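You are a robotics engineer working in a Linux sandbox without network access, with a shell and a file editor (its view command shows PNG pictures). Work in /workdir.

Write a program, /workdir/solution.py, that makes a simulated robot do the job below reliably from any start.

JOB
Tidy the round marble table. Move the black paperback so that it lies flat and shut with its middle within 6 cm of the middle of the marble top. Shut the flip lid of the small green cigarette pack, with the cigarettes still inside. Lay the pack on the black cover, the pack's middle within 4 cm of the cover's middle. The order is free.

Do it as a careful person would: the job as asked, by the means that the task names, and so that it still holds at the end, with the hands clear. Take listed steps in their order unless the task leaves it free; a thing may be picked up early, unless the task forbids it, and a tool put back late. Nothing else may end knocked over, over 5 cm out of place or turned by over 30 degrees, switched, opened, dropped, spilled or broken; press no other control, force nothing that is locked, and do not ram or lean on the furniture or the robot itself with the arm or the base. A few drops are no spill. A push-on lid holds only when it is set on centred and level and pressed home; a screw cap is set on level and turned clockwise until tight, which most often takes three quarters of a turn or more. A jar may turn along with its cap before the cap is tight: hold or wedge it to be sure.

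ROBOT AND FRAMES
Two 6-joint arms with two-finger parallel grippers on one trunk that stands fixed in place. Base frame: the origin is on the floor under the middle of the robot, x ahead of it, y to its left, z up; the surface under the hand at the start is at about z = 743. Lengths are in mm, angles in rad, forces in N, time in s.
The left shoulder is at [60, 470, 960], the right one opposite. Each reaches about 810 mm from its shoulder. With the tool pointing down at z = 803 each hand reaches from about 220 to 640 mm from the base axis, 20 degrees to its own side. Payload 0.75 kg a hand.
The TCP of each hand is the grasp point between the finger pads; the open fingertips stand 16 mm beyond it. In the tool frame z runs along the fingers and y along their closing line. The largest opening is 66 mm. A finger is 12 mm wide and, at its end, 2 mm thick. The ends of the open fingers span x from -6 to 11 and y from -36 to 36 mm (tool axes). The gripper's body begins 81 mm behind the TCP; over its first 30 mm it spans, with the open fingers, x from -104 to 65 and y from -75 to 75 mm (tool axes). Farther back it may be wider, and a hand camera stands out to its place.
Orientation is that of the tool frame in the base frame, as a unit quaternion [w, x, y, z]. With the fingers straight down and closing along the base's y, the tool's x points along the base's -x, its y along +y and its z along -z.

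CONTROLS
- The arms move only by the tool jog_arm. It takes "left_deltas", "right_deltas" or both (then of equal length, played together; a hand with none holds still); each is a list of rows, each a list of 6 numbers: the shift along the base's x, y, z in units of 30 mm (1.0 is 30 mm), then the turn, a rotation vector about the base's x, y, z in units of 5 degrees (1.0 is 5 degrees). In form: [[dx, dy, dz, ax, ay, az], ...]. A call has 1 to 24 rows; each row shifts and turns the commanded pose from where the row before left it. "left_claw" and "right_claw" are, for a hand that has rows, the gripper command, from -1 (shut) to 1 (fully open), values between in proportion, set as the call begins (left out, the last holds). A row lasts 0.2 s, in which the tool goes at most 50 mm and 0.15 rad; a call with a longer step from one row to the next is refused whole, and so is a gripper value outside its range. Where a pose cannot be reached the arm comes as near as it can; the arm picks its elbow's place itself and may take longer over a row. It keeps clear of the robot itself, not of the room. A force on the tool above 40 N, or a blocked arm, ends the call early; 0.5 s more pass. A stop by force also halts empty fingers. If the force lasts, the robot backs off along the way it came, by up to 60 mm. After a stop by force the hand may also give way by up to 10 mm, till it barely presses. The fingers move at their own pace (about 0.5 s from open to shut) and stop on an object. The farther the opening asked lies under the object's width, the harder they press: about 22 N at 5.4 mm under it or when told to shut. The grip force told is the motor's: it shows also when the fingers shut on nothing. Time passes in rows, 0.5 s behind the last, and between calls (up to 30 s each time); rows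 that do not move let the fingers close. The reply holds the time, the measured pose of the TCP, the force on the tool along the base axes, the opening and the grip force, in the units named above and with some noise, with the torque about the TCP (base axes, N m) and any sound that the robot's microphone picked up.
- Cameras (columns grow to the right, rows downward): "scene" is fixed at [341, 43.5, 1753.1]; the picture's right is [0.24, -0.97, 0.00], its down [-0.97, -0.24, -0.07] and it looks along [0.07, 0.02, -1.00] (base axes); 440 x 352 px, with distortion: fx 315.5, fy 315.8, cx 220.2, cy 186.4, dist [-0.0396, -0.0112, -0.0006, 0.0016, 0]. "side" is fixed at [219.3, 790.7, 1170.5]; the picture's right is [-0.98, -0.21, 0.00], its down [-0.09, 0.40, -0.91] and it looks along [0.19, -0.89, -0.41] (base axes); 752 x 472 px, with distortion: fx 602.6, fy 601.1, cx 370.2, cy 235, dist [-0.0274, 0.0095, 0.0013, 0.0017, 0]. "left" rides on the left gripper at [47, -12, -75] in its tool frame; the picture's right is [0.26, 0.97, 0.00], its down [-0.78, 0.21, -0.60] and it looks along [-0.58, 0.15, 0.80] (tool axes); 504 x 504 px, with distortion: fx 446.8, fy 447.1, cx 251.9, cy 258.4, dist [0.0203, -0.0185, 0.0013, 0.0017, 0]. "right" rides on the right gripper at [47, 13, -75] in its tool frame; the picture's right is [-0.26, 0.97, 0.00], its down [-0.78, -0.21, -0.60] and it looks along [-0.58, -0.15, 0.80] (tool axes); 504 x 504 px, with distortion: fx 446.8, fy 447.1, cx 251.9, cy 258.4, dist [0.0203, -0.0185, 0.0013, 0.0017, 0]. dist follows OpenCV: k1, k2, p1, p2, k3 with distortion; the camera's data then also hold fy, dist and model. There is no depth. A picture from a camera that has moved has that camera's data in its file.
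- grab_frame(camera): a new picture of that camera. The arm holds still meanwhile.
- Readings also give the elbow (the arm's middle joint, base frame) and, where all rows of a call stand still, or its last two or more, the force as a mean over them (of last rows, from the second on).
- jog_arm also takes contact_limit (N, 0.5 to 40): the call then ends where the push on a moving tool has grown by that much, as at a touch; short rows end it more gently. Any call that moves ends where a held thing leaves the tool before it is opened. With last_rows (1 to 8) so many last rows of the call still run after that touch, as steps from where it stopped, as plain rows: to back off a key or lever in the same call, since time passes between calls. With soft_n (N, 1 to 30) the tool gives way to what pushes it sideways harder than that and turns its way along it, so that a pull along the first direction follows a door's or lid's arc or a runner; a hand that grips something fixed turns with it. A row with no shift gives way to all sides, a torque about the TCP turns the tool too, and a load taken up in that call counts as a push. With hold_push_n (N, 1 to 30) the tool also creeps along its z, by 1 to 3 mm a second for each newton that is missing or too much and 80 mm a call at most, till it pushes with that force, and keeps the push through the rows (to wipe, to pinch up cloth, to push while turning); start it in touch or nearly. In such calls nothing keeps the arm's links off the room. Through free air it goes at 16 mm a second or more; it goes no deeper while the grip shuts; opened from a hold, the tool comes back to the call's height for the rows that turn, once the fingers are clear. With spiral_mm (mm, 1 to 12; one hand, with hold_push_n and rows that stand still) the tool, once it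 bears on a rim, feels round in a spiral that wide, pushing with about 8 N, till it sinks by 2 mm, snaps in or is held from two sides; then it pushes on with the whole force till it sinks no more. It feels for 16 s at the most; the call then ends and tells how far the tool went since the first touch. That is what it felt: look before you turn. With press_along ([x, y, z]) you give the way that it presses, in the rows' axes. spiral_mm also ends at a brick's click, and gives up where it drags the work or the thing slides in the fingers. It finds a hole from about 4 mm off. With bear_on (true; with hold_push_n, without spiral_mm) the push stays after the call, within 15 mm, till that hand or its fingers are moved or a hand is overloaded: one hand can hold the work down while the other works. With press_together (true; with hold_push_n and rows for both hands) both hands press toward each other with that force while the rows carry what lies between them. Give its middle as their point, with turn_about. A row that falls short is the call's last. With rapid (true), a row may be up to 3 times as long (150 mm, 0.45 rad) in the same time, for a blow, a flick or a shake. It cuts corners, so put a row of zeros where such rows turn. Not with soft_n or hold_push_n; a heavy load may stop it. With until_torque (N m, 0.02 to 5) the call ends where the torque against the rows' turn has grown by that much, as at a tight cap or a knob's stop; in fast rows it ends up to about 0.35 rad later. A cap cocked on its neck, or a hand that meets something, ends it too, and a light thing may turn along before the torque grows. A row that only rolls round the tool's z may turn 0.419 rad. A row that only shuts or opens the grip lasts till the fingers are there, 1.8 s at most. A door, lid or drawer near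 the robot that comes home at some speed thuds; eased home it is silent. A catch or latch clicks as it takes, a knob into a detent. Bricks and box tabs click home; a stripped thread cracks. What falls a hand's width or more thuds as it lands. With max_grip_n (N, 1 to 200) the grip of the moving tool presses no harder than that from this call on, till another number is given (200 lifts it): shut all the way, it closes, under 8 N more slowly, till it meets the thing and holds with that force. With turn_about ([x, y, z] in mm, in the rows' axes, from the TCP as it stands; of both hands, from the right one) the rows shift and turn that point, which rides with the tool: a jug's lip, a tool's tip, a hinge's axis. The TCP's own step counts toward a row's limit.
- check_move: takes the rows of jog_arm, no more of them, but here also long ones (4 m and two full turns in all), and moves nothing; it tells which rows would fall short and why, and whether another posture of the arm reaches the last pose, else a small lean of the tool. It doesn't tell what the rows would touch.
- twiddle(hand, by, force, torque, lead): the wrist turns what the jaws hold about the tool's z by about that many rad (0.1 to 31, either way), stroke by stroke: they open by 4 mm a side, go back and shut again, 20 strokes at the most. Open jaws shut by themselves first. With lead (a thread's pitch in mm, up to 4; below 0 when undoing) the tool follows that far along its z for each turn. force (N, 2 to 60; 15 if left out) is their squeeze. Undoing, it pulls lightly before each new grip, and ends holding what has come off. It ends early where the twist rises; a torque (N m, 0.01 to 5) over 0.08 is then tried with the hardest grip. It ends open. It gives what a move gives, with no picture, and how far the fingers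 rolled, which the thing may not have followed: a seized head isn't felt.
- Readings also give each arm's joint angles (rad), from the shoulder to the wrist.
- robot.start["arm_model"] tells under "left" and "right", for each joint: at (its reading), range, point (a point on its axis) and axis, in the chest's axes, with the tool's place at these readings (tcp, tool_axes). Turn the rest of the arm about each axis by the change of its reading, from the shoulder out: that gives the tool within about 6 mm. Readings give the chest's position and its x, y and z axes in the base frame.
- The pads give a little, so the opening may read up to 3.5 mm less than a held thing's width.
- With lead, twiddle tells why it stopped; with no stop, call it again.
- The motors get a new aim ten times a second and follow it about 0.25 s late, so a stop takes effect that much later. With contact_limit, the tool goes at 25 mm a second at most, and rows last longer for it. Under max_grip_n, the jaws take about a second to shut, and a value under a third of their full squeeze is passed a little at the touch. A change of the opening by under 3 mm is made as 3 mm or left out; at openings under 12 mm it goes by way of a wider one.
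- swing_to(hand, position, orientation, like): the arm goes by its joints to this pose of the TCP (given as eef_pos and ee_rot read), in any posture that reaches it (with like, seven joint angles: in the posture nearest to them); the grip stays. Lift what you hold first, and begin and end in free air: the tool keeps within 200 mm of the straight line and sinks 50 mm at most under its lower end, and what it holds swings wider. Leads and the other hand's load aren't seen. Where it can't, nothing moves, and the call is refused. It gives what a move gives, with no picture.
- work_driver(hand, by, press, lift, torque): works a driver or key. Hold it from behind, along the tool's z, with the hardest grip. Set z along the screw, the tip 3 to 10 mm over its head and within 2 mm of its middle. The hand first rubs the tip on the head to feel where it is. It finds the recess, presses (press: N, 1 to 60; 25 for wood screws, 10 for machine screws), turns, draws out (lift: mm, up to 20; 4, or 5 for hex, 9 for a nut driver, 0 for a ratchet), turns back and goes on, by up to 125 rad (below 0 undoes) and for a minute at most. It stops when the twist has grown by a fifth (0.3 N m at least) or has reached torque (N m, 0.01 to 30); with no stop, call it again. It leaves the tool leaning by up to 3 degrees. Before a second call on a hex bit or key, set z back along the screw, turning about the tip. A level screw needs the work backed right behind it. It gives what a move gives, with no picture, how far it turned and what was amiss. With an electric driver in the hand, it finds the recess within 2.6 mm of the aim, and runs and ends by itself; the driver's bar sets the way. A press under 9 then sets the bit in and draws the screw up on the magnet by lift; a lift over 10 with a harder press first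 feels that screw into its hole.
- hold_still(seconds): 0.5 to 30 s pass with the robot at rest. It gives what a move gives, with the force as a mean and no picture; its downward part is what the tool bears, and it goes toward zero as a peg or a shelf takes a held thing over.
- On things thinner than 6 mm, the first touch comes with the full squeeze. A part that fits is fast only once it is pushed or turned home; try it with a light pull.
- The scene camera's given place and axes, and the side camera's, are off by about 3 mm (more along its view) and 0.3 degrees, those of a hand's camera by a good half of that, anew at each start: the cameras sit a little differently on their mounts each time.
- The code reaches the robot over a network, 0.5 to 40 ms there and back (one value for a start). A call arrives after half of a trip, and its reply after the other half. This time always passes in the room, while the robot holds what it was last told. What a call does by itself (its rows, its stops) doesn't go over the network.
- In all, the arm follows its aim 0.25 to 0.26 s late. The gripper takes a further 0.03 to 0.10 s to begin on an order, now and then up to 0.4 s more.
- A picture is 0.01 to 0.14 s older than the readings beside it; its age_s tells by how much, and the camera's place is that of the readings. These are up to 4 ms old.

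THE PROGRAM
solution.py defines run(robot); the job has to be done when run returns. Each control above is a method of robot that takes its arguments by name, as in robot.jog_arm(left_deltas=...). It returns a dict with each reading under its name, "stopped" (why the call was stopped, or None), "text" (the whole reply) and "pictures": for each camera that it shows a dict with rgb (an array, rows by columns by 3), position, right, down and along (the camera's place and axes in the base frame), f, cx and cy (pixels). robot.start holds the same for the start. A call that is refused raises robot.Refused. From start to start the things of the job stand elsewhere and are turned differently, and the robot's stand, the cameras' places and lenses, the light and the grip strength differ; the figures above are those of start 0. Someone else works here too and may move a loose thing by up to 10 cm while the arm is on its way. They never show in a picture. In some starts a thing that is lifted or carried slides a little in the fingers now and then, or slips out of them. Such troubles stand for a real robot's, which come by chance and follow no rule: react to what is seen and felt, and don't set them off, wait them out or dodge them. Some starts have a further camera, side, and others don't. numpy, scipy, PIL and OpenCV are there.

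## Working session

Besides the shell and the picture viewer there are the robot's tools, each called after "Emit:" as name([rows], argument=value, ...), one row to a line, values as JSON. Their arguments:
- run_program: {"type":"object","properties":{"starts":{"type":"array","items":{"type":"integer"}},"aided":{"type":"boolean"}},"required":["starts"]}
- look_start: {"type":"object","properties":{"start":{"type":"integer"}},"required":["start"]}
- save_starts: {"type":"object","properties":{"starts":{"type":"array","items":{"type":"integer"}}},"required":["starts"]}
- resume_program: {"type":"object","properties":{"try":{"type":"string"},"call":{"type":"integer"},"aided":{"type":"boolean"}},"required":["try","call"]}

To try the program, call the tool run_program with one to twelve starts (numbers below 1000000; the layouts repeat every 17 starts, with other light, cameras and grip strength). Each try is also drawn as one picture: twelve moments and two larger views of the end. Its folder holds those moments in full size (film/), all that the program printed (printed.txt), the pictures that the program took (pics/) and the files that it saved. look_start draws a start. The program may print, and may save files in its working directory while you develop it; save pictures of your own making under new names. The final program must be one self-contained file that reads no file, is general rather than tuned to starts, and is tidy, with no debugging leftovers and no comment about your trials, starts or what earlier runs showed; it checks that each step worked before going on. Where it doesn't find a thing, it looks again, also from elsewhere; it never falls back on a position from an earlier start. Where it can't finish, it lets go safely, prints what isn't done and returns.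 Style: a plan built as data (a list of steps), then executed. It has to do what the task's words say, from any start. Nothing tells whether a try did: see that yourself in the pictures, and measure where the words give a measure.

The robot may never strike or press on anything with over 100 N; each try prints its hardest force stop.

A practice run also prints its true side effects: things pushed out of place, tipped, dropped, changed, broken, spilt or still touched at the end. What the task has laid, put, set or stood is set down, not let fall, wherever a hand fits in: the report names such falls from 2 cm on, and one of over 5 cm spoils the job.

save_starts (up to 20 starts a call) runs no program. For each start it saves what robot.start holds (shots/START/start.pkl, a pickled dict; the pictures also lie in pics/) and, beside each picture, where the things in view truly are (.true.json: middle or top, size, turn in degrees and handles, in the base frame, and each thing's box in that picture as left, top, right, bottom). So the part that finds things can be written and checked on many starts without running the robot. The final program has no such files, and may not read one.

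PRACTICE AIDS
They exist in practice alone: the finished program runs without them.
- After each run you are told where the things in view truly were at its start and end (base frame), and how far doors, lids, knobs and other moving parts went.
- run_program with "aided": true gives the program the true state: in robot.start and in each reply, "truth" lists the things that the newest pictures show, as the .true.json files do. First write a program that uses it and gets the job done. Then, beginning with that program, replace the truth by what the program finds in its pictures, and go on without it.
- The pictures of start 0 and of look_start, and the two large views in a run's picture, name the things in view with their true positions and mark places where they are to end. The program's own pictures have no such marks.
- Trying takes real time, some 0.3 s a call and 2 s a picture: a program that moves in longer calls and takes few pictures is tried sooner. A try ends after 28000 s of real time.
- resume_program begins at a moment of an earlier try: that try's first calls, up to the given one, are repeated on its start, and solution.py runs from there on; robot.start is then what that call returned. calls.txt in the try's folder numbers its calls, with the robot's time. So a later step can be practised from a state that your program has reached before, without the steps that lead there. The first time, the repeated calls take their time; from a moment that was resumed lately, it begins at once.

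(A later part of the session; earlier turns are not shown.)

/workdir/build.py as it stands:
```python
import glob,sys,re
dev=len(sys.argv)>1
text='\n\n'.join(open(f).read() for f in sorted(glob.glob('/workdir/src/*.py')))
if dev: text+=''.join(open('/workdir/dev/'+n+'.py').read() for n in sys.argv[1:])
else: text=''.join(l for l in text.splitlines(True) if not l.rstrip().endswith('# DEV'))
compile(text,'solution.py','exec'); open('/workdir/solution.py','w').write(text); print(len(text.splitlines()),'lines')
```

Emit:
run_program(starts=[37,24,26,27,2,8,11,12], aided=true)

```text
start 37: the program ran to its end; ended at 134 s after 86 calls; force stops 0; side effects: none; picture: runs/011_start37/film.png
truly, at the start (base frame, mm): black paperback book middle [451.0, 223.0, 748.0], turned -46.0 degrees; round marble top top [572.0, 13.0, 743.0], turned 45.0 degrees; cigarette pack lid middle [322.0, -11.0, 752.0], turned to 98.9 degrees (shut 0.0, open 150.0); cigarette pack middle [359.0, -48.0, 759.0], turned 45.0 degrees; cigarette middle [344.0, -57.0, 755.0], turned 45.0 degrees; cigarette middle [350.0, -51.0, 755.0], turned 45.0 degrees; cigarette middle [356.0, -45.0, 755.0], turned 45.0 degrees; cigarette middle [362.0, -39.0, 755.0], turned 45.0 degrees; cigarette middle [368.0, -33.0, 755.0], turned 45.0 degrees; cover of the black paperback book middle [451.0, 223.0, 763.0], turned to -0.0 degrees (shut 0.0, open 180.0); front half of the black paperback book middle [451.0, 223.0, 758.0], turned to -0.0 degrees (shut 0.0, open 180.0); cover of the white paperback book middle [729.0, 175.0, 754.0], turned to -0.0 degrees (shut 0.0, open 180.0); front half of the white paperback book middle [729.0, 175.0, 751.0], turned to -0.0 degrees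 (shut 0.0, open 180.0); white paperback book middle [729.0, 175.0, 746.0], turned 22.0 degrees
truly, at the end (base frame, mm): black paperback book middle [554.0, 3.0, 748.0], turned -45.0 degrees; round marble top top [572.0, 13.0, 743.0], turned 45.0 degrees; cigarette pack lid middle [535.0, 20.0, 777.0], turned to -0.0 degrees (shut 0.0, open 150.0); cigarette pack middle [565.0, -8.0, 774.0], turned 47.0 degrees
truly, parts that move: cigarette pack lid turns from 0 (shut) to 150 (open) degrees: 98.9 at the start, -0 to 98.9 on the way, -0 at the end; cover of the black paperback book turns from 0 (shut) to 180 (open) degrees: -0 at the start, -0 to -0 on the way, -0 at the end; front half of the black paperback book turns from 0 (shut) to 180 (open) degrees: -0 at the start, -0 to -0 on the way, -0 at the end; cover of the white paperback book turns from 0 (shut) to 180 (open) degrees: -0 at the start, -0 to -0 on the way, -0 at the end; front half of the white paperback book turns from 0 (shut) to 180 (open) degrees: -0 at the start, -0 to -0 on the way, -0 at the end
Setback: the book is not where it should be
Done: the lid of the pack is shut
Done: the black paperback lies in the middle of the marble
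Done: the pack lies in the middle of the black cover

start 24: the program ran to its end; ended at 174 s after 102 calls; force stops 0; side effects: none; picture: runs/011_start24/film.png
truly, at the start (base frame, mm): black paperback book middle [416.0, 258.0, 748.0], turned -46.0 degrees; round marble top top [537.0, 49.0, 743.0], turned 45.0 degrees; cigarette pack lid middle [287.0, 24.0, 752.0], turned to 98.9 degrees (shut 0.0, open 150.0); cigarette pack middle [324.0, -13.0, 759.0], turned 45.0 degrees; cigarette middle [308.0, -21.0, 755.0], turned 45.0 degrees; cigarette middle [314.0, -15.0, 755.0], turned 45.0 degrees; cigarette middle [320.0, -9.0, 755.0], turned 45.0 degrees; cigarette middle [326.0, -3.0, 755.0], turned 45.0 degrees; cigarette middle [332.0, 3.0, 755.0], turned 45.0 degrees; cover of the black paperback book middle [416.0, 258.0, 763.0], turned to -0.0 degrees (shut 0.0, open 180.0); front half of the black paperback book middle [416.0, 258.0, 758.0], turned to -0.0 degrees (shut 0.0, open 180.0); cover of the white paperback book middle [694.0, 211.0, 754.0], turned to -0.0 degrees (shut 0.0, open 180.0); front half of the white paperback book middle [694.0, 211.0, 751.0], turned to -0.0 degrees (shut 0.0, open 180.0); white paperback book middle [694.0, 211.0, 746.0], turned 22.0 degrees
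truly, at the end (base frame, mm): black paperback book middle [520.0, 46.0, 748.0], turned -45.0 degrees; round marble top top [537.0, 49.0, 743.0], turned 45.0 degrees; cigarette pack lid middle [493.0, 74.0, 777.0], turned to -0.0 degrees (shut 0.0, open 150.0); cigarette pack middle [523.0, 46.0, 774.0], turned 47.0 degrees
truly, parts that move: cigarette pack lid turns from 0 (shut) to 150 (open) degrees: 98.9 at the start, -0 to 98.9 on the way, -0 at the end; cover of the black paperback book turns from 0 (shut) to 180 (open) degrees: -0 at the start, -0 to -0 on the way, -0 at the end; front half of the black paperback book turns from 0 (shut) to 180 (open) degrees: -0 at the start, -0 to -0 on the way, -0 at the end; cover of the white paperback book turns from 0 (shut) to 180 (open) degrees: -0 at the start, -0 to -0 on the way, -0 at the end; front half of the white paperback book turns from 0 (shut) to 180 (open) degrees: -0 at the start, -0 to -0 on the way, -0 at the end
Done: the lid of the pack is shut
Done: the black paperback lies in the middle of the marble
Done: the pack lies in the middle of the black cover

start 26: the program ran to its end; ended at 191 s after 112 calls; force stops 0; side effects: none; picture: runs/011_start26/film.png
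truly, at the start (base frame, mm): black paperback book middle [451.0, 223.0, 748.0], turned -46.0 degrees; round marble top top [572.0, 13.0, 743.0], turned 45.0 degrees; cigarette pack lid middle [322.0, -11.0, 752.0], turned to 98.9 degrees (shut 0.0, open 150.0); cigarette pack middle [359.0, -48.0, 759.0], turned 45.0 degrees; cigarette middle [344.0, -57.0, 755.0], turned 45.0 degrees; cigarette middle [350.0, -51.0, 755.0], turned 45.0 degrees; cigarette middle [368.0, -33.0, 755.0], turned 45.0 degrees; cover of the black paperback book middle [451.0, 223.0, 763.0], turned to -0.0 degrees (shut 0.0, open 180.0); front half of the black paperback book middle [451.0, 223.0, 758.0], turned to -0.0 degrees (shut 0.0, open 180.0); cover of the white paperback book middle [729.0, 175.0, 754.0], turned to -0.0 degrees (shut 0.0, open 180.0); front half of the white paperback book middle [729.0, 175.0, 751.0], turned to -0.0 degrees (shut 0.0, open 180.0); white paperback book middle [729.0, 175.0, 746.0], turned 22.0 degrees
truly, at the end (base frame, mm): black paperback book middle [558.0, 29.0, 748.0], turned -34.0 degrees; round marble top top [572.0, 13.0, 743.0], turned 45.0 degrees; cigarette pack lid middle [529.0, 65.0, 777.0], turned to -0.0 degrees (shut 0.0, open 150.0); cigarette pack middle [562.0, 40.0, 774.0], turned 52.0 degrees
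truly, parts that move: cigarette pack lid turns from 0 (shut) to 150 (open) degrees: 98.9 at the start, -0 to 98.9 on the way, -0 at the end; cover of the black paperback book turns from 0 (shut) to 180 (open) degrees: -0 at the start, -0 to -0 on the way, -0 at the end; front half of the black paperback book turns from 0 (shut) to 180 (open) degrees: -0 at the start, -0 to -0 on the way, -0 at the end; cover of the white paperback book turns from 0 (shut) to 180 (open) degrees: -0 at the start, -0 to -0 on the way, -0 at the end; front half of the white paperback book turns from 0 (shut) to 180 (open) degrees: -0 at the start, -0 to -0 on the way, -0 at the end
Done: the lid of the pack is shut
Done: the black paperback lies in the middle of the marble
Done: the pack lies in the middle of the black cover

start 27: the program ran to its end; ended at 187 s after 111 calls; force stops 0; side effects: none; picture: runs/011_start27/film.png
truly, at the start (base frame, mm): black paperback book middle [451.0, 223.0, 748.0], turned -46.0 degrees; round marble top top [572.0, 13.0, 743.0], turned 45.0 degrees; cigarette pack lid middle [322.0, -11.0, 752.0], turned to 98.9 degrees (shut 0.0, open 150.0); cigarette pack middle [359.0, -48.0, 759.0], turned 45.0 degrees; cigarette middle [344.0, -57.0, 755.0], turned 45.0 degrees; cigarette middle [350.0, -51.0, 755.0], turned 45.0 degrees; cigarette middle [356.0, -45.0, 755.0], turned 45.0 degrees; cigarette middle [362.0, -39.0, 755.0], turned 45.0 degrees; cigarette middle [368.0, -33.0, 755.0], turned 45.0 degrees; cover of the black paperback book middle [451.0, 223.0, 763.0], turned to -0.0 degrees (shut 0.0, open 180.0); front half of the black paperback book middle [451.0, 223.0, 758.0], turned to -0.0 degrees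 (shut 0.0, open 180.0); cover of the white paperback book middle [729.0, 175.0, 754.0], turned to -0.0 degrees (shut 0.0, open 180.0); front half of the white paperback book middle [729.0, 175.0, 751.0], turned to -0.0 degrees (shut 0.0, open 180.0)
truly, at the end (base frame, mm): black paperback book middle [560.0, 24.0, 748.0], turned -37.0 degrees; round marble top top [572.0, 13.0, 743.0], turned 45.0 degrees; cigarette pack lid middle [526.0, 45.0, 777.0], turned to -0.0 degrees (shut 0.0, open 150.0); cigarette pack middle [559.0, 19.0, 774.0], turned 51.0 degrees
truly, parts that move: cigarette pack lid turns from 0 (shut) to 150 (open) degrees: 98.9 at the start, 0 to 98.9 on the way, -0 at the end; cover of the black paperback book turns from 0 (shut) to 180 (open) degrees: -0 at the start, -0 to -0 on the way, -0 at the end; front half of the black paperback book turns from 0 (shut) to 180 (open) degrees: -0 at the start, -0 to -0 on the way, -0 at the end; cover of the white paperback book turns from 0 (shut) to 180 (open) degrees: -0 at the start, -0 to -0 on the way, -0 at the end; front half of the white paperback book turns from 0 (shut) to 180 (open) degrees: -0 at the start, -0 to -0 on the way, -0 at the end
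Done: the lid of the pack is shut
Done: the black paperback lies in the middle of the marble
Done: the pack lies in the middle of the black cover

start 2: the program ran to its end; ended at 131 s after 87 calls; force stops 0; side effects: none; picture: runs/011_start2/film.png
truly, at the start (base frame, mm): black paperback book middle [451.0, 294.0, 748.0], turned -46.0 degrees; round marble top top [572.0, 84.0, 743.0], turned 45.0 degrees; cigarette pack lid middle [323.0, 59.0, 752.0], turned to 98.9 degrees (shut 0.0, open 150.0); cigarette pack middle [359.0, 22.0, 759.0], turned 45.0 degrees; cover of the black paperback book middle [451.0, 294.0, 763.0], turned to -0.0 degrees (shut 0.0, open 180.0); front half of the black paperback book middle [451.0, 294.0, 758.0], turned to -0.0 degrees (shut 0.0, open 180.0); cigarette middle [368.0, 38.0, 755.0], turned 45.0 degrees; cover of the white paperback book middle [729.0, 246.0, 754.0], turned to -0.0 degrees (shut 0.0, open 180.0); front half of the white paperback book middle [729.0, 246.0, 751.0], turned to -0.0 degrees (shut 0.0, open 180.0); white paperback book middle [729.0, 246.0, 746.0], turned 22.0 degrees
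truly, at the end (base frame, mm): black paperback book middle [559.0, 81.0, 748.0], turned -43.0 degrees; round marble top top [572.0, 84.0, 743.0], turned 45.0 degrees; cigarette pack lid middle [533.0, 105.0, 777.0], turned to -0.0 degrees (shut 0.0, open 150.0); cigarette pack middle [566.0, 80.0, 774.0], turned 53.0 degrees
truly, parts that move: cigarette pack lid turns from 0 (shut) to 150 (open) degrees: 98.9 at the start, -0 to 98.9 on the way, -0 at the end; cover of the black paperback book turns from 0 (shut) to 180 (open) degrees: -0 at the start, -0 to -0 on the way, -0 at the end; front half of the black paperback book turns from 0 (shut) to 180 (open) degrees: -0 at the start, -0 to -0 on the way, -0 at the end; cover of the white paperback book turns from 0 (shut) to 180 (open) degrees: -0 at the start, -0 to -0 on the way, -0 at the end; front half of the white paperback book turns from 0 (shut) to 180 (open) degrees: -0 at the start, -0 to -0 on the way, -0 at the end
Done: the lid of the pack is shut
Done: the black paperback lies in the middle of the marble
Done: the pack lies in the middle of the black cover

start 8: the program ran to its end; ended at 161 s after 108 calls; force stops 0; side effects: none; picture: runs/011_start8/film.png
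truly, at the start (base frame, mm): black paperback book middle [451.0, 223.0, 748.0], turned -46.0 degrees; round marble top top [572.0, 13.0, 743.0], turned 45.0 degrees; cigarette pack lid middle [322.0, -11.0, 752.0], turned to 98.9 degrees (shut 0.0, open 150.0); cigarette pack middle [359.0, -48.0, 759.0], turned 45.0 degrees; cover of the black paperback book middle [451.0, 223.0, 763.0], turned to -0.0 degrees (shut 0.0, open 180.0); front half of the black paperback book middle [451.0, 223.0, 758.0], turned to -0.0 degrees (shut 0.0, open 180.0); cigarette middle [344.0, -57.0, 755.0], turned 45.0 degrees; cigarette middle [350.0, -51.0, 755.0], turned 45.0 degrees; cigarette middle [356.0, -45.0, 755.0], turned 45.0 degrees; cigarette middle [362.0, -39.0, 755.0], turned 45.0 degrees; cigarette middle [368.0, -33.0, 755.0], turned 45.0 degrees; cover of the white paperback book middle [729.0, 175.0, 754.0], turned to -0.0 degrees (shut 0.0, open 180.0); front half of the white paperback book middle [729.0, 175.0, 751.0], turned to -0.0 degrees (shut 0.0, open 180.0); white paperback book middle [729.0, 175.0, 746.0], turned 22.0 degrees
truly, at the end (base frame, mm): black paperback book middle [551.0, 14.0, 748.0], turned -53.0 degrees; round marble top top [572.0, 13.0, 743.0], turned 45.0 degrees; cigarette pack lid middle [520.0, 36.0, 777.0], turned to -0.0 degrees (shut 0.0, open 150.0); cigarette pack middle [550.0, 7.0, 774.0], turned 45.0 degrees
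truly, parts that move: cigarette pack lid turns from 0 (shut) to 150 (open) degrees: 98.9 at the start, -0 to 98.9 on the way, -0 at the end; cover of the black paperback book turns from 0 (shut) to 180 (open) degrees: -0 at the start, -0 to 1.2 on the way, -0 at the end; front half of the black paperback book turns from 0 (shut) to 180 (open) degrees: -0 at the start, -0 to -0 on the way, -0 at the end; cover of the white paperback book turns from 0 (shut) to 180 (open) degrees: -0 at the start, -0 to -0 on the way, -0 at the end; front half of the white paperback book turns from 0 (shut) to 180 (open) degrees: -0 at the start, -0 to -0 on the way, -0 at the end
Done: the lid of the pack is shut
Done: the black paperback lies in the middle of the marble
Done: the pack lies in the middle of the black cover

start 11: the program ran to its end; ended at 135 s after 89 calls; force stops 0; side effects: none; picture: runs/011_start11/film.png
truly, at the start (base frame, mm): black paperback book middle [451.0, 294.0, 748.0], turned -46.0 degrees; round marble top top [572.0, 84.0, 743.0], turned 45.0 degrees; cigarette pack lid middle [323.0, 59.0, 752.0], turned to 98.9 degrees (shut 0.0, open 150.0); cigarette pack middle [359.0, 22.0, 759.0], turned 45.0 degrees; cigarette middle [344.0, 14.0, 755.0], turned 45.0 degrees; cigarette middle [350.0, 20.0, 755.0], turned 45.0 degrees; cigarette middle [356.0, 26.0, 755.0], turned 45.0 degrees; cigarette middle [362.0, 32.0, 755.0], turned 45.0 degrees; cigarette middle [368.0, 38.0, 755.0], turned 45.0 degrees; cover of the black paperback book middle [451.0, 294.0, 763.0], turned to -0.0 degrees (shut 0.0, open 180.0); front half of the black paperback book middle [451.0, 294.0, 758.0], turned to -0.0 degrees (shut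 0.0, open 180.0); cover of the white paperback book middle [729.0, 246.0, 754.0], turned to -0.0 degrees (shut 0.0, open 180.0); front half of the white paperback book middle [729.0, 246.0, 751.0], turned to -0.0 degrees (shut 0.0, open 180.0); white paperback book middle [729.0, 246.0, 746.0], turned 22.0 degrees
truly, at the end (base frame, mm): black paperback book middle [557.0, 82.0, 748.0], turned -47.0 degrees; round marble top top [572.0, 84.0, 743.0], turned 45.0 degrees; cigarette pack lid middle [532.0, 104.0, 777.0], turned to -0.0 degrees (shut 0.0, open 150.0); cigarette pack middle [565.0, 78.0, 774.0], turned 52.0 degrees
truly, parts that move: cigarette pack lid turns from 0 (shut) to 150 (open) degrees: 98.9 at the start, -0 to 98.9 on the way, -0 at the end; cover of the black paperback book turns from 0 (shut) to 180 (open) degrees: -0 at the start, -0 to -0 on the way, -0 at the end; front half of the black paperback book turns from 0 (shut) to 180 (open) degrees: -0 at the start, -0 to -0 on the way, -0 at the end; cover of the white paperback book turns from 0 (shut) to 180 (open) degrees: -0 at the start, -0 to -0 on the way, -0 at the end; front half of the white paperback book turns from 0 (shut) to 180 (open) degrees: -0 at the start, -0 to -0 on the way, -0 at the end
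Done: the lid of the pack is shut
Done: the black paperback lies in the middle of the marble
Done: the pack lies in the middle of the black cover

start 12: the program ran to its end; ended at 136 s after 92 calls; force stops 0; side effects: none; picture: runs/011_start12/film.png
truly, at the start (base frame, mm): black paperback book middle [451.0, 223.0, 748.0], turned -46.0 degrees; round marble top top [572.0, 13.0, 743.0], turned 45.0 degrees; cigarette pack lid middle [322.0, -11.0, 752.0], turned to 98.9 degrees (shut 0.0, open 150.0); cigarette pack middle [359.0, -48.0, 759.0], turned 45.0 degrees; cover of the black paperback book middle [451.0, 223.0, 763.0], turned to -0.0 degrees (shut 0.0, open 180.0); front half of the black paperback book middle [451.0, 223.0, 758.0], turned to -0.0 degrees (shut 0.0, open 180.0); cigarette middle [344.0, -57.0, 755.0], turned 45.0 degrees; cigarette middle [356.0, -45.0, 755.0], turned 45.0 degrees; cigarette middle [362.0, -39.0, 755.0], turned 45.0 degrees; cigarette middle [368.0, -33.0, 755.0], turned 45.0 degrees; cover of the white paperback book middle [729.0, 175.0, 754.0], turned to -0.0 degrees (shut 0.0, open 180.0); front half of the white paperback book middle [729.0, 175.0, 751.0], turned to -0.0 degrees (shut 0.0, open 180.0); white paperback book middle [729.0, 175.0, 746.0], turned 22.0 degrees
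truly, at the end (base frame, mm): black paperback book middle [547.0, 5.0, 748.0], turned -50.0 degrees; round marble top top [572.0, 13.0, 743.0], turned 45.0 degrees; cigarette pack lid middle [514.0, 30.0, 777.0], turned to -0.0 degrees (shut 0.0, open 150.0); cigarette pack middle [543.0, 0.0, 774.0], turned 44.0 degrees
truly, parts that move: cigarette pack lid turns from 0 (shut) to 150 (open) degrees: 98.9 at the start, -0 to 98.9 on the way, -0 at the end; cover of the black paperback book turns from 0 (shut) to 180 (open) degrees: -0 at the start, -0 to 0.6 on the way, -0 at the end; front half of the black paperback book turns from 0 (shut) to 180 (open) degrees: -0 at the start, -0 to -0 on the way, -0 at the end; cover of the white paperback book turns from 0 (shut) to 180 (open) degrees: -0 at the start, -0 to -0 on the way, -0 at the end; front half of the white paperback book turns from 0 (shut) to 180 (open) degrees: -0 at the start, -0 to -0 on the way, -0 at the end
Done: the lid of the pack is shut
Done: the black paperback lies in the middle of the marble
Done: the pack lies in the middle of the black cover
```

```bash
cd /workdir && grep -v -e 'view ' runs/011_start37/notes.txt | cut -c1-170 | head -120
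```

```text
[   3 #1] TRUTH pack [359.0, -48.0, 759.0] y45.0 t9 lid 98.9 book [451.0, 223.0, 748.0] y-46.0 white [729.0, 175.0, 746.0]
[   6 #3] table 0.13 [579. 9. 743.]
[   6 #3] locate pack 0.87 [394.5, -81.2, 766.1], [135.7, -1.4, -0.3]
[   6 #3] locate book 0.84 [460. , 217.1, 764. ], [-45.7, -0. , -0. ]
[   6 #3] survey [579. 9. 743.] [460. , 217.1, 764. ], -46.0 [366.8, -53.7, 759.8], 136.0 clutter 1151
[   6 #3] > look_at_pack
[  12 #6] locate pack 0.96 [392.7, -66.8, 764.5], [135.3, -10.5, -0.3]
[  12 #6] lid 0.15 1.0
[  12 #6] > choose_grip_for_lid
[  12 #6] grip left 0 cost 0 target [375.8 -50. 750.7]
[  12 #6] > take_pack
[  17 #9] locate pack 0.96 [393.8, -67. , 760.3], [135.5, -10.4, -0.3]
[  19 #10] descend [0.5 0.4 1.7]
[  20 #11] descend [ 0. -0.3 2. ]
[  24 #14] TRUTH pack [360.0, -48.0, 760.0] y45.0 t9 lid 81.2 book [451.0, 223.0, 748.0] y-46.0 white [729.0, 175.0, 746.0]
[  24 #14] gripped 44.8 off [-3.7 -1. -0.3]
[  24 #14] > roll_lid_shut
[  27 #15] TEXT ['heard: click']
[  27 #15] TRUTH pack [368.0, -64.0, 754.0] y44.0 t0 lid -0.0 book [451.0, 223.0, 748.0] y-46.0 white [729.0, 175.0, 746.0]
[  27 #15] > let_go
[  29 #16] TRUTH pack [368.0, -64.0, 753.0] y44.0 t0 lid -0.0 book [451.0, 223.0, 748.0] y-46.0 white [729.0, 175.0, 746.0]
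[  31 #17] > check_lid
[  35 #21] locate pack 0.97 [401. , -82.2, 764.2], [134.2, -0.9, -0.3]
[  35 #21] lid 0.95 1.0
[  42 #26] locate pack 0.91 [401.2, -95.3, 767.1], [134. , 0.3, -0.5]
[  42 #26] locate book 0.84 [460. , 217.2, 764. ], [-45.7, -0. , -0. ]
[  42 #26] survey [579. 9. 743.] [460. , 217.2, 764. ], -46.0 [372.6, -66.2, 753.5], 134.0 clutter 1156
[  42 #26] route 20 [[ 0., -72.], [224., -0.]] ['left', 0.33, 0.3, 'left', 0.32, 0.3]
[  42 #26] > reach_behind_book
[  42 #26] route 20 [[ 0., -72.], [224., -0.]] ['left', 0.33, 0.3, 'left', 0.32, 0.3]
[  52 #30] locate book 0.84 [459.8, 217.4, 764. ], [-45.4, -0. , -0. ]
[  55 #31] TRUTH pack [368.0, -64.0, 753.0] y44.0 t0 lid -0.0 book [397.0, 157.0, 748.0] y-45.0 white [729.0, 175.0, 746.0]
[  55 #31] descend [-0.9 0.3 3.8]
[  56 #32] descend [-1.6 -0.3 1.3]
[  56 #34] locate book 0.88 [405.7, 151.6, 764. ], [-45.1, -0. , -0. ]
[  56 #34] PRINT Setback: the book is not where it should be
[  67 #39] locate pack 0.91 [401.1, -95.8, 764.2], [133.9, 0.4, -0.3]
[  67 #39] locate book 0.88 [405.7, 151.3, 764. ], [-45.1, -0. , -0. ]
[  67 #39] survey [579. 9. 743.] [405.7, 151.3, 764. ], -45.0 [372.6, -66.2, 753.5], 134.0 clutter 1159
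[  67 #39] route 19 [[216., 8.]] ['left', 0.32, 0.3]
[  67 #39] > reach_behind_book
[  67 #39] route 19 [[216., 8.]] ['left', 0.32, 0.3]
[  71 #42] locate book 0.89 [405.5, 151.5, 764. ], [-45.2, -0. , -0. ]
[  73 #43] descend [-0.5 -0.6 3.2]
[  74 #44] descend [-0.9 -0.3 2.7]
[  75 #46] locate book 0.88 [405.5, 151.4, 764. ], [-45.2, -0. , -0. ]
[  75 #46] > push_book
[  78 #47] TRUTH pack [368.0, -64.0, 753.0] y44.0 t0 lid -0.0 book [446.0, 110.0, 748.0] y-45.0 white [729.0, 175.0, 746.0]
[  78 #48] locate book 0.92 [454.1, 104.7, 764. ], [-45.1, -0. , -0. ]
[  78 #48] stroke [ 44. -40.9 0. ] tips [-2.3 2. -3.7] book [454.1 104.7 764. ] -45.14
[  80 #49] TRUTH pack [368.0, -64.0, 753.0] y44.0 t0 lid -0.0 book [490.0, 68.0, 748.0] y-45.0 white [729.0, 175.0, 746.0]
[  80 #50] locate book 0.92 [498. , 62.9, 764. ], [-45.5, -0. , -0. ]
[  80 #50] stroke [ 44.3 -40.6 0. ] tips [-0.6 -0.1 -2.5] book [498. 62.9 764. ] -45.53
[  82 #51] TRUTH pack [368.0, -64.0, 753.0] y44.0 t0 lid -0.0 book [530.0, 28.0, 748.0] y-46.0 white [729.0, 175.0, 746.0]
[  82 #52] locate book 0.92 [537.8, 22.7, 764. ], [-45.7, -0. , -0. ]
[  82 #52] stroke [ 44.8 -40.1 0. ] tips [-3. 1.1 -1.8] book [537.8 22.7 764. ] -45.67
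[  84 #53] TRUTH pack [368.0, -64.0, 753.0] y44.0 t0 lid -0.0 book [554.0, 4.0, 748.0] y-45.0 white [729.0, 175.0, 746.0]
[  84 #54] locate book 0.93 [562.4, -1.6, 764. ], [-45.3, -0. , -0. ]
[  84 #54] stroke [ 26. -18.7 0. ] tips [-0.2 0.2 -1.4] book [562.4 -1.6 764. ] -45.31
[  86 #55] TRUTH pack [368.0, -64.0, 753.0] y44.0 t0 lid -0.0 book [554.0, 3.0, 748.0] y-45.0 white [729.0, 175.0, 746.0]
[  92 #60] locate pack 0.91 [401.1, -95.8, 764.2], [134. , 0.4, -0.4]
[  92 #60] locate book 0.93 [562.8, -2. , 764. ], [-45.4, -0. , -0. ]
[  92 #60] survey [579. 9. 743.] [562.8, -2. , 764. ], -45.0 [372.6, -66.2, 753.5], 134.0 clutter 1136
[  92 #60] > check_lid
[  97 #63] locate pack 0.96 [400.8, -81.4, 764.1], [134.3, -1.6, -0.4]
[  97 #63] lid 0.95 1.0
[  97 #63] > choose_grip_for_carrying
[  97 #63] grip left 6 cost 20 target [562.8 -2. 774.5]
[  97 #63] > take_pack
[ 103 #66] locate pack 0.97 [404.5, -81.2, 760.1], [134.8, -1. , -0.7]
[ 106 #67] descend [-1.7 0.2 1.1]
[ 107 #68] descend [0.6 0.8 1.3]
[ 110 #69] TRUTH pack [371.0, -61.0, 754.0] y45.0 t0 lid 0.0 book [554.0, 3.0, 748.0] y-45.0 white [729.0, 175.0, 746.0]
[ 110 #69] gripped 44.8 off [-2. 1.6 -1.3]
[ 110 #69] > carry_pack
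[ 110 #70] locate book 0.93 [562.8, -2. , 764. ], [-45.4, -0. , -0. ]
[ 112 #71] TRUTH pack [371.0, -59.0, 789.0] y44.0 t1 lid 0.0 book [554.0, 3.0, 748.0] y-45.0 white [729.0, 175.0, 746.0]
[ 115 #72] TRUTH pack [561.0, -11.0, 798.0] y47.0 t1 lid 0.0 book [554.0, 3.0, 748.0] y-45.0 white [729.0, 175.0, 746.0]
[ 115 #73] locate book 0.92 [562.5, -2.1, 764. ], [-45.5, -0. , 0. ]
[ 117 #74] TRUTH pack [563.0, -7.0, 782.0] y47.0 t1 lid 0.0 book [554.0, 3.0, 748.0] y-45.0 white [729.0, 175.0, 746.0]
[ 118 #75] TRUTH pack [562.0, -7.0, 778.0] y47.0 t1 lid 0.0 book [554.0, 3.0, 748.0] y-45.0 white [729.0, 175.0, 746.0]
[ 119 #76] TRUTH pack [563.0, -7.0, 776.0] y47.0 t2 lid -0.0 book [554.0, 3.0, 748.0] y-45.0 white [729.0, 175.0, 746.0]
[ 120 #77] TRUTH pack [564.0, -7.0, 775.0] y47.0 t0 lid -0.0 book [554.0, 3.0, 748.0] y-45.0 white [729.0, 175.0, 746.0]
[ 121 #78] TRUTH pack [565.0, -8.0, 774.0] y47.0 t0 lid -0.0 book [554.0, 3.0, 748.0] y-45.0 white [729.0, 175.0, 746.0]
[ 121 #78] down [ 2.9 0.8 -4.7]
[ 121 #78] > let_go
[ 125 #80] > check_lid
[ 129 #83] locate pack 0.94 [596. , -26.4, 781.7], [137.1, -1.4, 0.4]
[ 129 #83] lid 0.91 1.0
[ 134 #86] locate pack 0.94 [599.6, -38.4, 788.7], [136.6, 1.1, 0. ]
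[ 134 #86] locate book 0.93 [562.8, -2. , 764. ], [-45.4, -0. , -0. ]
[ 134 #86] survey [579. 9. 743.] [562.8, -2. , 764. ], -45.0 [570.1, -10.5, 774.5], 137.0 clutter 1135
[ 134 #86] PRINT Done: the lid of the pack is shut
[ 134 #86] PRINT Done: the black paperback lies in the middle of the marble
[ 134 #86] PRINT Done: the pack lies in the middle of the black cover
```

```bash
cd /workdir && for s in 24 26 27 2 8 11 12; do echo == $s; grep -E 'route|grip |gripped|down|lid [0-9.-]+ [0-9.]+$|PRINT S|jog|TEXT' runs/011_start$s/notes.txt | grep -v TRUTH| cut -c1-150; done
```

```text
== 24
[  30 #14] lid 0.14 1.0
[  30 #14] grip right 1 cost 1 target [340.8 -24.4 747.8]
[  49 #23] gripped 45.2 off [-1.5 -0. 2.4]
[  52 #24] TEXT ['heard: click']
[  62 #29] lid 0.95 1.0
[  66 #33] route 21 [[ 0., -72.], [224., -0.]] ['left', 0.39, 0.3, 'left', 0.29, 0.29]
[  66 #33] route 21 [[ 0., -72.], [224., -0.]] ['left', 0.39, 0.3, 'left', 0.29, 0.29]
[ 101 #55] route 13 [[224., 0.]] ['left', 0.3, 0.3]
[ 101 #55] route 13 [[224., 0.]] ['left', 0.3, 0.3]
[ 137 #80] lid 0.96 1.0
[ 137 #80] grip left 4 cost 2 target [519.8 45.9 774.5]
[ 152 #87] gripped 45.2 off [-1. -1.7 -2.5]
[ 164 #96] down [ 2.9 -0.8 -1.7]
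[ 170 #99] jog left 8 [473.8 90.8 886.6] F 31 w 66.1
[ 170 #100] lid 0.95 1.0
== 26
[  13 #7] lid 0.1 1.0
[  13 #7] grip left 0 cost 0 target [368. -69.3 750.4]
[  25 #14] gripped 45.0 off [-1.2 -0.1 -1.1]
[  28 #15] TEXT ['heard: click']
[  35 #20] lid 0.95 1.0
[  40 #24] route 19 [[ 0., -64.], [208., -0.]] ['left', 0.3, 0.3, 'left', 0.39, 0.3]
[  40 #24] route 19 [[ 0., -64.], [208., -0.]] ['left', 0.3, 0.3, 'left', 0.39, 0.3]
[  82 #46] route 23 [[ 0., -16.], [208., -0.]] ['left', 0.44, 0.3, 'left', 0.39, 0.3]
[  82 #46] route 23 [[ 0., -16.], [208., -0.]] ['left', 0.44, 0.3, 'left', 0.39, 0.3]
[ 116 #64] route 24 [[208., 0.]] ['left', 0.39, 0.3]
[ 116 #64] route 24 [[208., 0.]] ['left', 0.39, 0.3]
[ 154 #87] lid 0.95 1.0
[ 154 #87] grip left 2 cost 4 target [552.8 34.8 774.5]
[ 170 #97] gripped 45.3 off [-1. 1.1 0. ]
[ 180 #104] down [ 3.8 -3.1 3.5]
[ 186 #109] lid 0.92 1.0
== 27
[  15 #9] lid 0.12 1.0
[  15 #9] grip left 0 cost 0 target [366.8 -62.3 752.9]
[  29 #19] gripped 45.1 off [2.5 2.4 1. ]
[  32 #20] TEXT ['heard: click']
[  39 #25] lid 0.95 1.0
[  44 #29] route 21 [[ 0., -72.], [224., -0.]] ['left', 0.35, 0.3, 'left', 0.36, 0.3]
[  44 #29] route 21 [[ 0., -72.], [224., -0.]] ['left', 0.35, 0.3, 'left', 0.36, 0.3]
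[  80 #47] route 26 [[ 0., -16.], [208., -0.]] ['left', 0.41, 0.3, 'left', 0.38, 0.3]
[  80 #47] route 26 [[ 0., -16.], [208., -0.]] ['left', 0.41, 0.3, 'left', 0.38, 0.3]
[ 111 #63] route 24 [[208., 0.]] ['left', 0.39, 0.3]
[ 111 #63] route 24 [[208., 0.]] ['left', 0.39, 0.3]
[ 154 #88] lid 0.96 1.0
[ 154 #88] grip left 2 cost 11 target [554.9 22.1 774.5]
[ 168 #97] gripped 45.1 off [ 4.8 -0.6 -0.1]
[ 177 #104] down [ 1.9 -0.9 1.8]
[ 182 #108] lid 0.93 1.0
== 2
[  13 #7] lid 0.14 1.0
[  13 #7] grip left 4 cost 2 target [374.4 3.6 749.6]
[  25 #15] gripped 45.1 off [-2.6 1.3 -0.1]
[  28 #16] TEXT ['heard: click']
[  34 #21] lid 0.94 1.0
[  40 #24] route 23 [[ 0., -72.], [224., -0.]] ['left', 0.34, 0.3, 'left', 0.32, 0.3]
[  40 #24] route 23 [[ 0., -72.], [224., -0.]] ['left', 0.34, 0.3, 'left', 0.32, 0.3]
[  69 #42] route 12 [[224., 0.]] ['left', 0.32, 0.3]
[  69 #42] route 12 [[224., 0.]] ['left', 0.32, 0.3]
[  98 #65] lid 0.94 1.0
[  98 #65] grip left 4 cost 8 target [557.3 76.1 774.5]
[ 109 #72] gripped 45.1 off [1.9 1.1 0.7]
[ 120 #80] down [ 6.5 -3.4 2.8]
[ 125 #83] jog left 9 [507.6 117.8 885.4] F 33 w 65.9
[ 125 #84] lid 0.94 1.0
== 8
[  15 #8] lid 0.12 1.0
[  15 #8] grip left 0 cost 0 target [369.4 -60.8 754. ]
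[  27 #16] gripped 45.1 off [-1.1 -0.2 0.1]
[  30 #17] TEXT ['heard: click']
[  36 #22] lid 0.95 1.0
[  41 #25] route 21 [[ 0., -72.], [224., -0.]] ['left', 0.32, 0.3, 'left', 0.37, 0.3]
[  41 #25] route 21 [[ 0., -72.], [224., -0.]] ['left', 0.32, 0.3, 'left', 0.37, 0.3]
[  70 #44] route 16 [[ 0., 16.], [224., 0.]] ['left', 0.51, 0.3, 'left', 0.37, 0.3]
[  70 #44] route 16 [[ 0., 16.], [224., 0.]] ['left', 0.51, 0.3, 'left', 0.37, 0.3]
[  94 #60] route 10 [[224., 8.]] ['left', 0.37, 0.3]
[  94 #60] route 10 [[224., 8.]] ['left', 0.37, 0.3]
[ 125 #84] lid 0.95 1.0
[ 125 #84] grip left 2 cost 9 target [547.8 16.1 774.5]
[ 139 #93] gripped 45.1 off [-0.3 -2.7 -0.8]
[ 151 #101] down [ 1.7 -3.2 4.1]
[ 156 #105] lid 0.93 1.0
== 11
[  13 #7] lid 0.15 1.0
[  13 #7] grip left 4 cost 2 target [371.2 9.4 750.7]
[  25 #16] gripped 44.9 off [ 2.1 -0.3 2.3]
[  28 #17] TEXT ['heard: click']
[  34 #22] lid 0.95 1.0
[  38 #25] route 20 [[ 0., -64.], [224., -0.]] ['left', 0.32, 0.3, 'left', 0.33, 0.3]
[  38 #25] route 20 [[ 0., -64.], [224., -0.]] ['left', 0.32, 0.3, 'left', 0.33, 0.3]
[  72 #44] route 10 [[224., 0.]] ['left', 0.32, 0.3]
[  72 #44] route 10 [[224., 0.]] ['left', 0.32, 0.3]
[ 102 #68] lid 0.95 1.0
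[ 102 #68] grip left 0 cost 6 target [559.6 79.6 774.5]
[ 113 #74] gripped 44.9 off [-3.5 2. -2.1]
[ 124 #82] down [ 1.9 -3.6 -0.5]
[ 129 #85] jog left 11 [509.4 120.8 884.5] F 34 w 65.8
[ 129 #86] lid 0.94 1.0
== 12
[  14 #8] lid 0.14 1.0
[  14 #8] grip left 0 cost 0 target [368.6 -59.2 750.5]
[  26 #16] gripped 45.1 off [-1.1 0.9 -0.6]
[  29 #17] TEXT ['heard: click']
[  36 #22] lid 0.96 1.0
[  41 #25] route 18 [[ 0., -72.], [224., -0.]] ['left', 0.34, 0.3, 'left', 0.38, 0.3]
[  41 #25] route 18 [[ 0., -72.], [224., -0.]] ['left', 0.34, 0.3, 'left', 0.38, 0.3]
[  70 #44] route 17 [[224., 8.]] ['left', 0.37, 0.3]
[  70 #44] route 17 [[224., 8.]] ['left', 0.37, 0.3]
[ 101 #68] lid 0.96 1.0
[ 101 #68] grip left 2 cost 10 target [539.7 6.3 774.5]
[ 116 #77] gripped 45.1 off [-1.3 -2.8 -0.5]
[ 126 #85] down [ 3. 0.1 -0.7]
[ 132 #89] lid 0.94 1.0
```

```bash
cd /workdir && cat > dev/noside.py <<'EOF'


def prepare(robot):
    robot.start = dict(robot.start, pictures={k: v for k, v in robot.start['pictures'].items() if k != 'side'})
EOF
python3 build.py wrap noside
```

```text
1107 lines
```

Emit:
run_program(starts=[13,26,27,30,34], aided=true)

```text
start 13: the program ran to its end; ended at 165 s after 94 calls; force stops 0; side effects: none; picture: runs/012_start13/film.png
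truly, at the start (base frame, mm): black paperback book middle [451.0, 223.0, 748.0], turned -46.0 degrees; round marble top top [572.0, 13.0, 743.0], turned 45.0 degrees; cigarette pack lid middle [322.0, -11.0, 752.0], turned to 98.9 degrees (shut 0.0, open 150.0); cigarette pack middle [359.0, -48.0, 759.0], turned 45.0 degrees; cover of the black paperback book middle [451.0, 223.0, 763.0], turned to -0.0 degrees (shut 0.0, open 180.0); front half of the black paperback book middle [451.0, 223.0, 758.0], turned to -0.0 degrees (shut 0.0, open 180.0); cigarette middle [344.0, -57.0, 755.0], turned 45.0 degrees; cigarette middle [350.0, -51.0, 755.0], turned 45.0 degrees; cigarette middle [356.0, -45.0, 755.0], turned 45.0 degrees; cigarette middle [362.0, -39.0, 755.0], turned 45.0 degrees; cigarette middle [368.0, -33.0, 755.0], turned 45.0 degrees; cover of the white paperback book middle [729.0, 175.0, 754.0], turned to -0.0 degrees (shut 0.0, open 180.0); front half of the white paperback book middle [729.0, 175.0, 751.0], turned to -0.0 degrees (shut 0.0, open 180.0); white paperback book middle [729.0, 175.0, 746.0], turned 22.0 degrees
truly, at the end (base frame, mm): black paperback book middle [564.0, 25.0, 748.0], turned -36.0 degrees; round marble top top [572.0, 13.0, 743.0], turned 45.0 degrees; cigarette pack lid middle [530.0, 58.0, 777.0], turned to -0.0 degrees (shut 0.0, open 150.0); cigarette pack middle [563.0, 32.0, 774.0], turned 51.0 degrees
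truly, parts that move: cigarette pack lid turns from 0 (shut) to 150 (open) degrees: 98.9 at the start, -0 to 98.9 on the way, -0 at the end; cover of the black paperback book turns from 0 (shut) to 180 (open) degrees: -0 at the start, -0 to -0 on the way, -0 at the end; front half of the black paperback book turns from 0 (shut) to 180 (open) degrees: -0 at the start, -0 to -0 on the way, -0 at the end; cover of the white paperback book turns from 0 (shut) to 180 (open) degrees: -0 at the start, -0 to -0 on the way, -0 at the end; front half of the white paperback book turns from 0 (shut) to 180 (open) degrees: -0 at the start, -0 to -0 on the way, -0 at the end
Done: the lid of the pack is shut
Done: the black paperback lies in the middle of the marble
Done: the pack lies in the middle of the black cover

start 26: the program ran to its end; ended at 241 s after 134 calls; force stops 0; side effects: none; picture: runs/012_start26/film.png
truly, at the start (base frame, mm): black paperback book middle [451.0, 223.0, 748.0], turned -46.0 degrees; round marble top top [572.0, 13.0, 743.0], turned 45.0 degrees; cigarette pack lid middle [322.0, -11.0, 752.0], turned to 98.9 degrees (shut 0.0, open 150.0); cigarette pack middle [359.0, -48.0, 759.0], turned 45.0 degrees; cigarette middle [344.0, -57.0, 755.0], turned 45.0 degrees; cigarette middle [350.0, -51.0, 755.0], turned 45.0 degrees; cigarette middle [368.0, -33.0, 755.0], turned 45.0 degrees; cover of the black paperback book middle [451.0, 223.0, 763.0], turned to -0.0 degrees (shut 0.0, open 180.0); front half of the black paperback book middle [451.0, 223.0, 758.0], turned to -0.0 degrees (shut 0.0, open 180.0); cover of the white paperback book middle [729.0, 175.0, 754.0], turned to -0.0 degrees (shut 0.0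, open 180.0); front half of the white paperback book middle [729.0, 175.0, 751.0], turned to -0.0 degrees (shut 0.0, open 180.0); white paperback book middle [729.0, 175.0, 746.0], turned 22.0 degrees
truly, at the end (base frame, mm): black paperback book middle [552.0, 36.0, 748.0], turned -35.0 degrees; round marble top top [572.0, 13.0, 743.0], turned 45.0 degrees; cigarette pack lid middle [522.0, 71.0, 777.0], turned to -0.0 degrees (shut 0.0, open 150.0); cigarette pack middle [555.0, 45.0, 774.0], turned 51.0 degrees
truly, parts that move: cigarette pack lid turns from 0 (shut) to 150 (open) degrees: 98.9 at the start, -0 to 98.9 on the way, -0 at the end; cover of the black paperback book turns from 0 (shut) to 180 (open) degrees: -0 at the start, -0 to -0 on the way, -0 at the end; front half of the black paperback book turns from 0 (shut) to 180 (open) degrees: -0 at the start, -0 to -0 on the way, -0 at the end; cover of the white paperback book turns from 0 (shut) to 180 (open) degrees: -0 at the start, -0 to -0 on the way, -0 at the end; front half of the white paperback book turns from 0 (shut) to 180 (open) degrees: -0 at the start, -0 to -0 on the way, -0 at the end
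Done: the lid of the pack is shut
Done: the black paperback lies in the middle of the marble
Done: the pack lies in the middle of the black cover

start 27: the program ran to its end; ended at 166 s after 96 calls; force stops 0; side effects: none; picture: runs/012_start27/film.png
truly, at the start (base frame, mm): black paperback book middle [451.0, 223.0, 748.0], turned -46.0 degrees; round marble top top [572.0, 13.0, 743.0], turned 45.0 degrees; cigarette pack lid middle [322.0, -11.0, 752.0], turned to 98.9 degrees (shut 0.0, open 150.0); cigarette pack middle [359.0, -48.0, 759.0], turned 45.0 degrees; cigarette middle [344.0, -57.0, 755.0], turned 45.0 degrees; cigarette middle [350.0, -51.0, 755.0], turned 45.0 degrees; cigarette middle [356.0, -45.0, 755.0], turned 45.0 degrees; cigarette middle [362.0, -39.0, 755.0], turned 45.0 degrees; cigarette middle [368.0, -33.0, 755.0], turned 45.0 degrees; cover of the black paperback book middle [451.0, 223.0, 763.0], turned to -0.0 degrees (shut 0.0, open 180.0); front half of the black paperback book middle [451.0, 223.0, 758.0], turned to -0.0 degrees (shut 0.0, open 180.0); cover of the white paperback book middle [729.0, 175.0, 754.0], turned to -0.0 degrees (shut 0.0, open 180.0); front half of the white paperback book middle [729.0, 175.0, 751.0], turned to -0.0 degrees (shut 0.0, open 180.0)
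truly, at the end (base frame, mm): black paperback book middle [555.0, 15.0, 748.0], turned -47.0 degrees; round marble top top [572.0, 13.0, 743.0], turned 45.0 degrees; cigarette pack lid middle [525.0, 36.0, 777.0], turned to -0.0 degrees (shut 0.0, open 150.0); cigarette pack middle [557.0, 9.0, 774.0], turned 50.0 degrees
truly, parts that move: cigarette pack lid turns from 0 (shut) to 150 (open) degrees: 98.9 at the start, -0 to 98.9 on the way, -0 at the end; cover of the black paperback book turns from 0 (shut) to 180 (open) degrees: -0 at the start, -0 to -0 on the way, -0 at the end; front half of the black paperback book turns from 0 (shut) to 180 (open) degrees: -0 at the start, -0 to -0 on the way, -0 at the end; cover of the white paperback book turns from 0 (shut) to 180 (open) degrees: -0 at the start, -0 to -0 on the way, -0 at the end; front half of the white paperback book turns from 0 (shut) to 180 (open) degrees: -0 at the start, -0 to -0 on the way, -0 at the end
Done: the lid of the pack is shut
Done: the black paperback lies in the middle of the marble
Done: the pack lies in the middle of the black cover

start 30: the program ran to its end; ended at 161 s after 93 calls; force stops 0; side effects: none; picture: runs/012_start30/film.png
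truly, at the start (base frame, mm): black paperback book middle [451.0, 223.0, 748.0], turned -46.0 degrees; round marble top top [572.0, 13.0, 743.0], turned 45.0 degrees; cigarette pack lid middle [322.0, -11.0, 752.0], turned to 98.9 degrees (shut 0.0, open 150.0); cigarette pack middle [359.0, -48.0, 759.0], turned 45.0 degrees; cigarette middle [344.0, -57.0, 755.0], turned 45.0 degrees; cigarette middle [350.0, -51.0, 755.0], turned 45.0 degrees; cigarette middle [356.0, -45.0, 755.0], turned 45.0 degrees; cigarette middle [362.0, -39.0, 755.0], turned 45.0 degrees; cover of the black paperback book middle [451.0, 223.0, 763.0], turned to -0.0 degrees (shut 0.0, open 180.0); front half of the black paperback book middle [451.0, 223.0, 758.0], turned to -0.0 degrees (shut 0.0, open 180.0); cover of the white paperback book middle [729.0, 175.0, 754.0], turned to -0.0 degrees (shut 0.0, open 180.0); front half of the white paperback book middle [729.0, 175.0, 751.0], turned to -0.0 degrees (shut 0.0, open 180.0); white paperback book middle [729.0, 175.0, 746.0], turned 22.0 degrees
truly, at the end (base frame, mm): black paperback book middle [566.0, 26.0, 748.0], turned -37.0 degrees; round marble top top [572.0, 13.0, 743.0], turned 45.0 degrees; cigarette pack lid middle [536.0, 53.0, 777.0], turned to -0.0 degrees (shut 0.0, open 150.0); cigarette pack middle [568.0, 26.0, 774.0], turned 51.0 degrees
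truly, parts that move: cigarette pack lid turns from 0 (shut) to 150 (open) degrees: 98.9 at the start, -0 to 98.9 on the way, -0 at the end; cover of the black paperback book turns from 0 (shut) to 180 (open) degrees: -0 at the start, -0 to -0 on the way, -0 at the end; front half of the black paperback book turns from 0 (shut) to 180 (open) degrees: -0 at the start, -0 to -0 on the way, -0 at the end; cover of the white paperback book turns from 0 (shut) to 180 (open) degrees: -0 at the start, -0 to -0 on the way, -0 at the end; front half of the white paperback book turns from 0 (shut) to 180 (open) degrees: -0 at the start, -0 to -0 on the way, -0 at the end
Done: the lid of the pack is shut
Done: the black paperback lies in the middle of the marble
Done: the pack lies in the middle of the black cover

start 34: the program ran to its end; ended at 160 s after 95 calls; force stops 0; side effects: none; picture: runs/012_start34/film.png
truly, at the start (base frame, mm): black paperback book middle [451.0, 223.0, 748.0], turned -46.0 degrees; round marble top top [572.0, 13.0, 743.0], turned 45.0 degrees; cigarette pack lid middle [322.0, -11.0, 752.0], turned to 98.9 degrees (shut 0.0, open 150.0); cigarette pack middle [359.0, -48.0, 759.0], turned 45.0 degrees; cigarette middle [344.0, -57.0, 755.0], turned 45.0 degrees; cigarette middle [362.0, -39.0, 755.0], turned 45.0 degrees; cover of the black paperback book middle [451.0, 223.0, 763.0], turned to -0.0 degrees (shut 0.0, open 180.0); front half of the black paperback book middle [451.0, 223.0, 758.0], turned to -0.0 degrees (shut 0.0, open 180.0); cover of the white paperback book middle [729.0, 175.0, 754.0], turned to -0.0 degrees (shut 0.0, open 180.0); front half of the white paperback book middle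 [729.0, 175.0, 751.0], turned to -0.0 degrees (shut 0.0, open 180.0); white paperback book middle [729.0, 175.0, 746.0], turned 22.0 degrees
truly, at the end (base frame, mm): black paperback book middle [553.0, 3.0, 748.0], turned -48.0 degrees; round marble top top [572.0, 13.0, 743.0], turned 45.0 degrees; cigarette pack lid middle [523.0, 25.0, 777.0], turned to -0.0 degrees (shut 0.0, open 150.0); cigarette pack middle [552.0, -4.0, 774.0], turned 44.0 degrees
truly, parts that move: cigarette pack lid turns from 0 (shut) to 150 (open) degrees: 98.9 at the start, -0 to 98.9 on the way, -0 at the end; cover of the black paperback book turns from 0 (shut) to 180 (open) degrees: -0 at the start, -0 to -0 on the way, -0 at the end; front half of the black paperback book turns from 0 (shut) to 180 (open) degrees: -0 at the start, -0 to -0 on the way, -0 at the end; cover of the white paperback book turns from 0 (shut) to 180 (open) degrees: -0 at the start, -0 to -0 on the way, -0 at the end; front half of the white paperback book turns from 0 (shut) to 180 (open) degrees: -0 at the start, -0 to -0 on the way, -0 at the end
Done: the lid of the pack is shut
Done: the black paperback lies in the middle of the marble
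Done: the pack lies in the middle of the black cover
```

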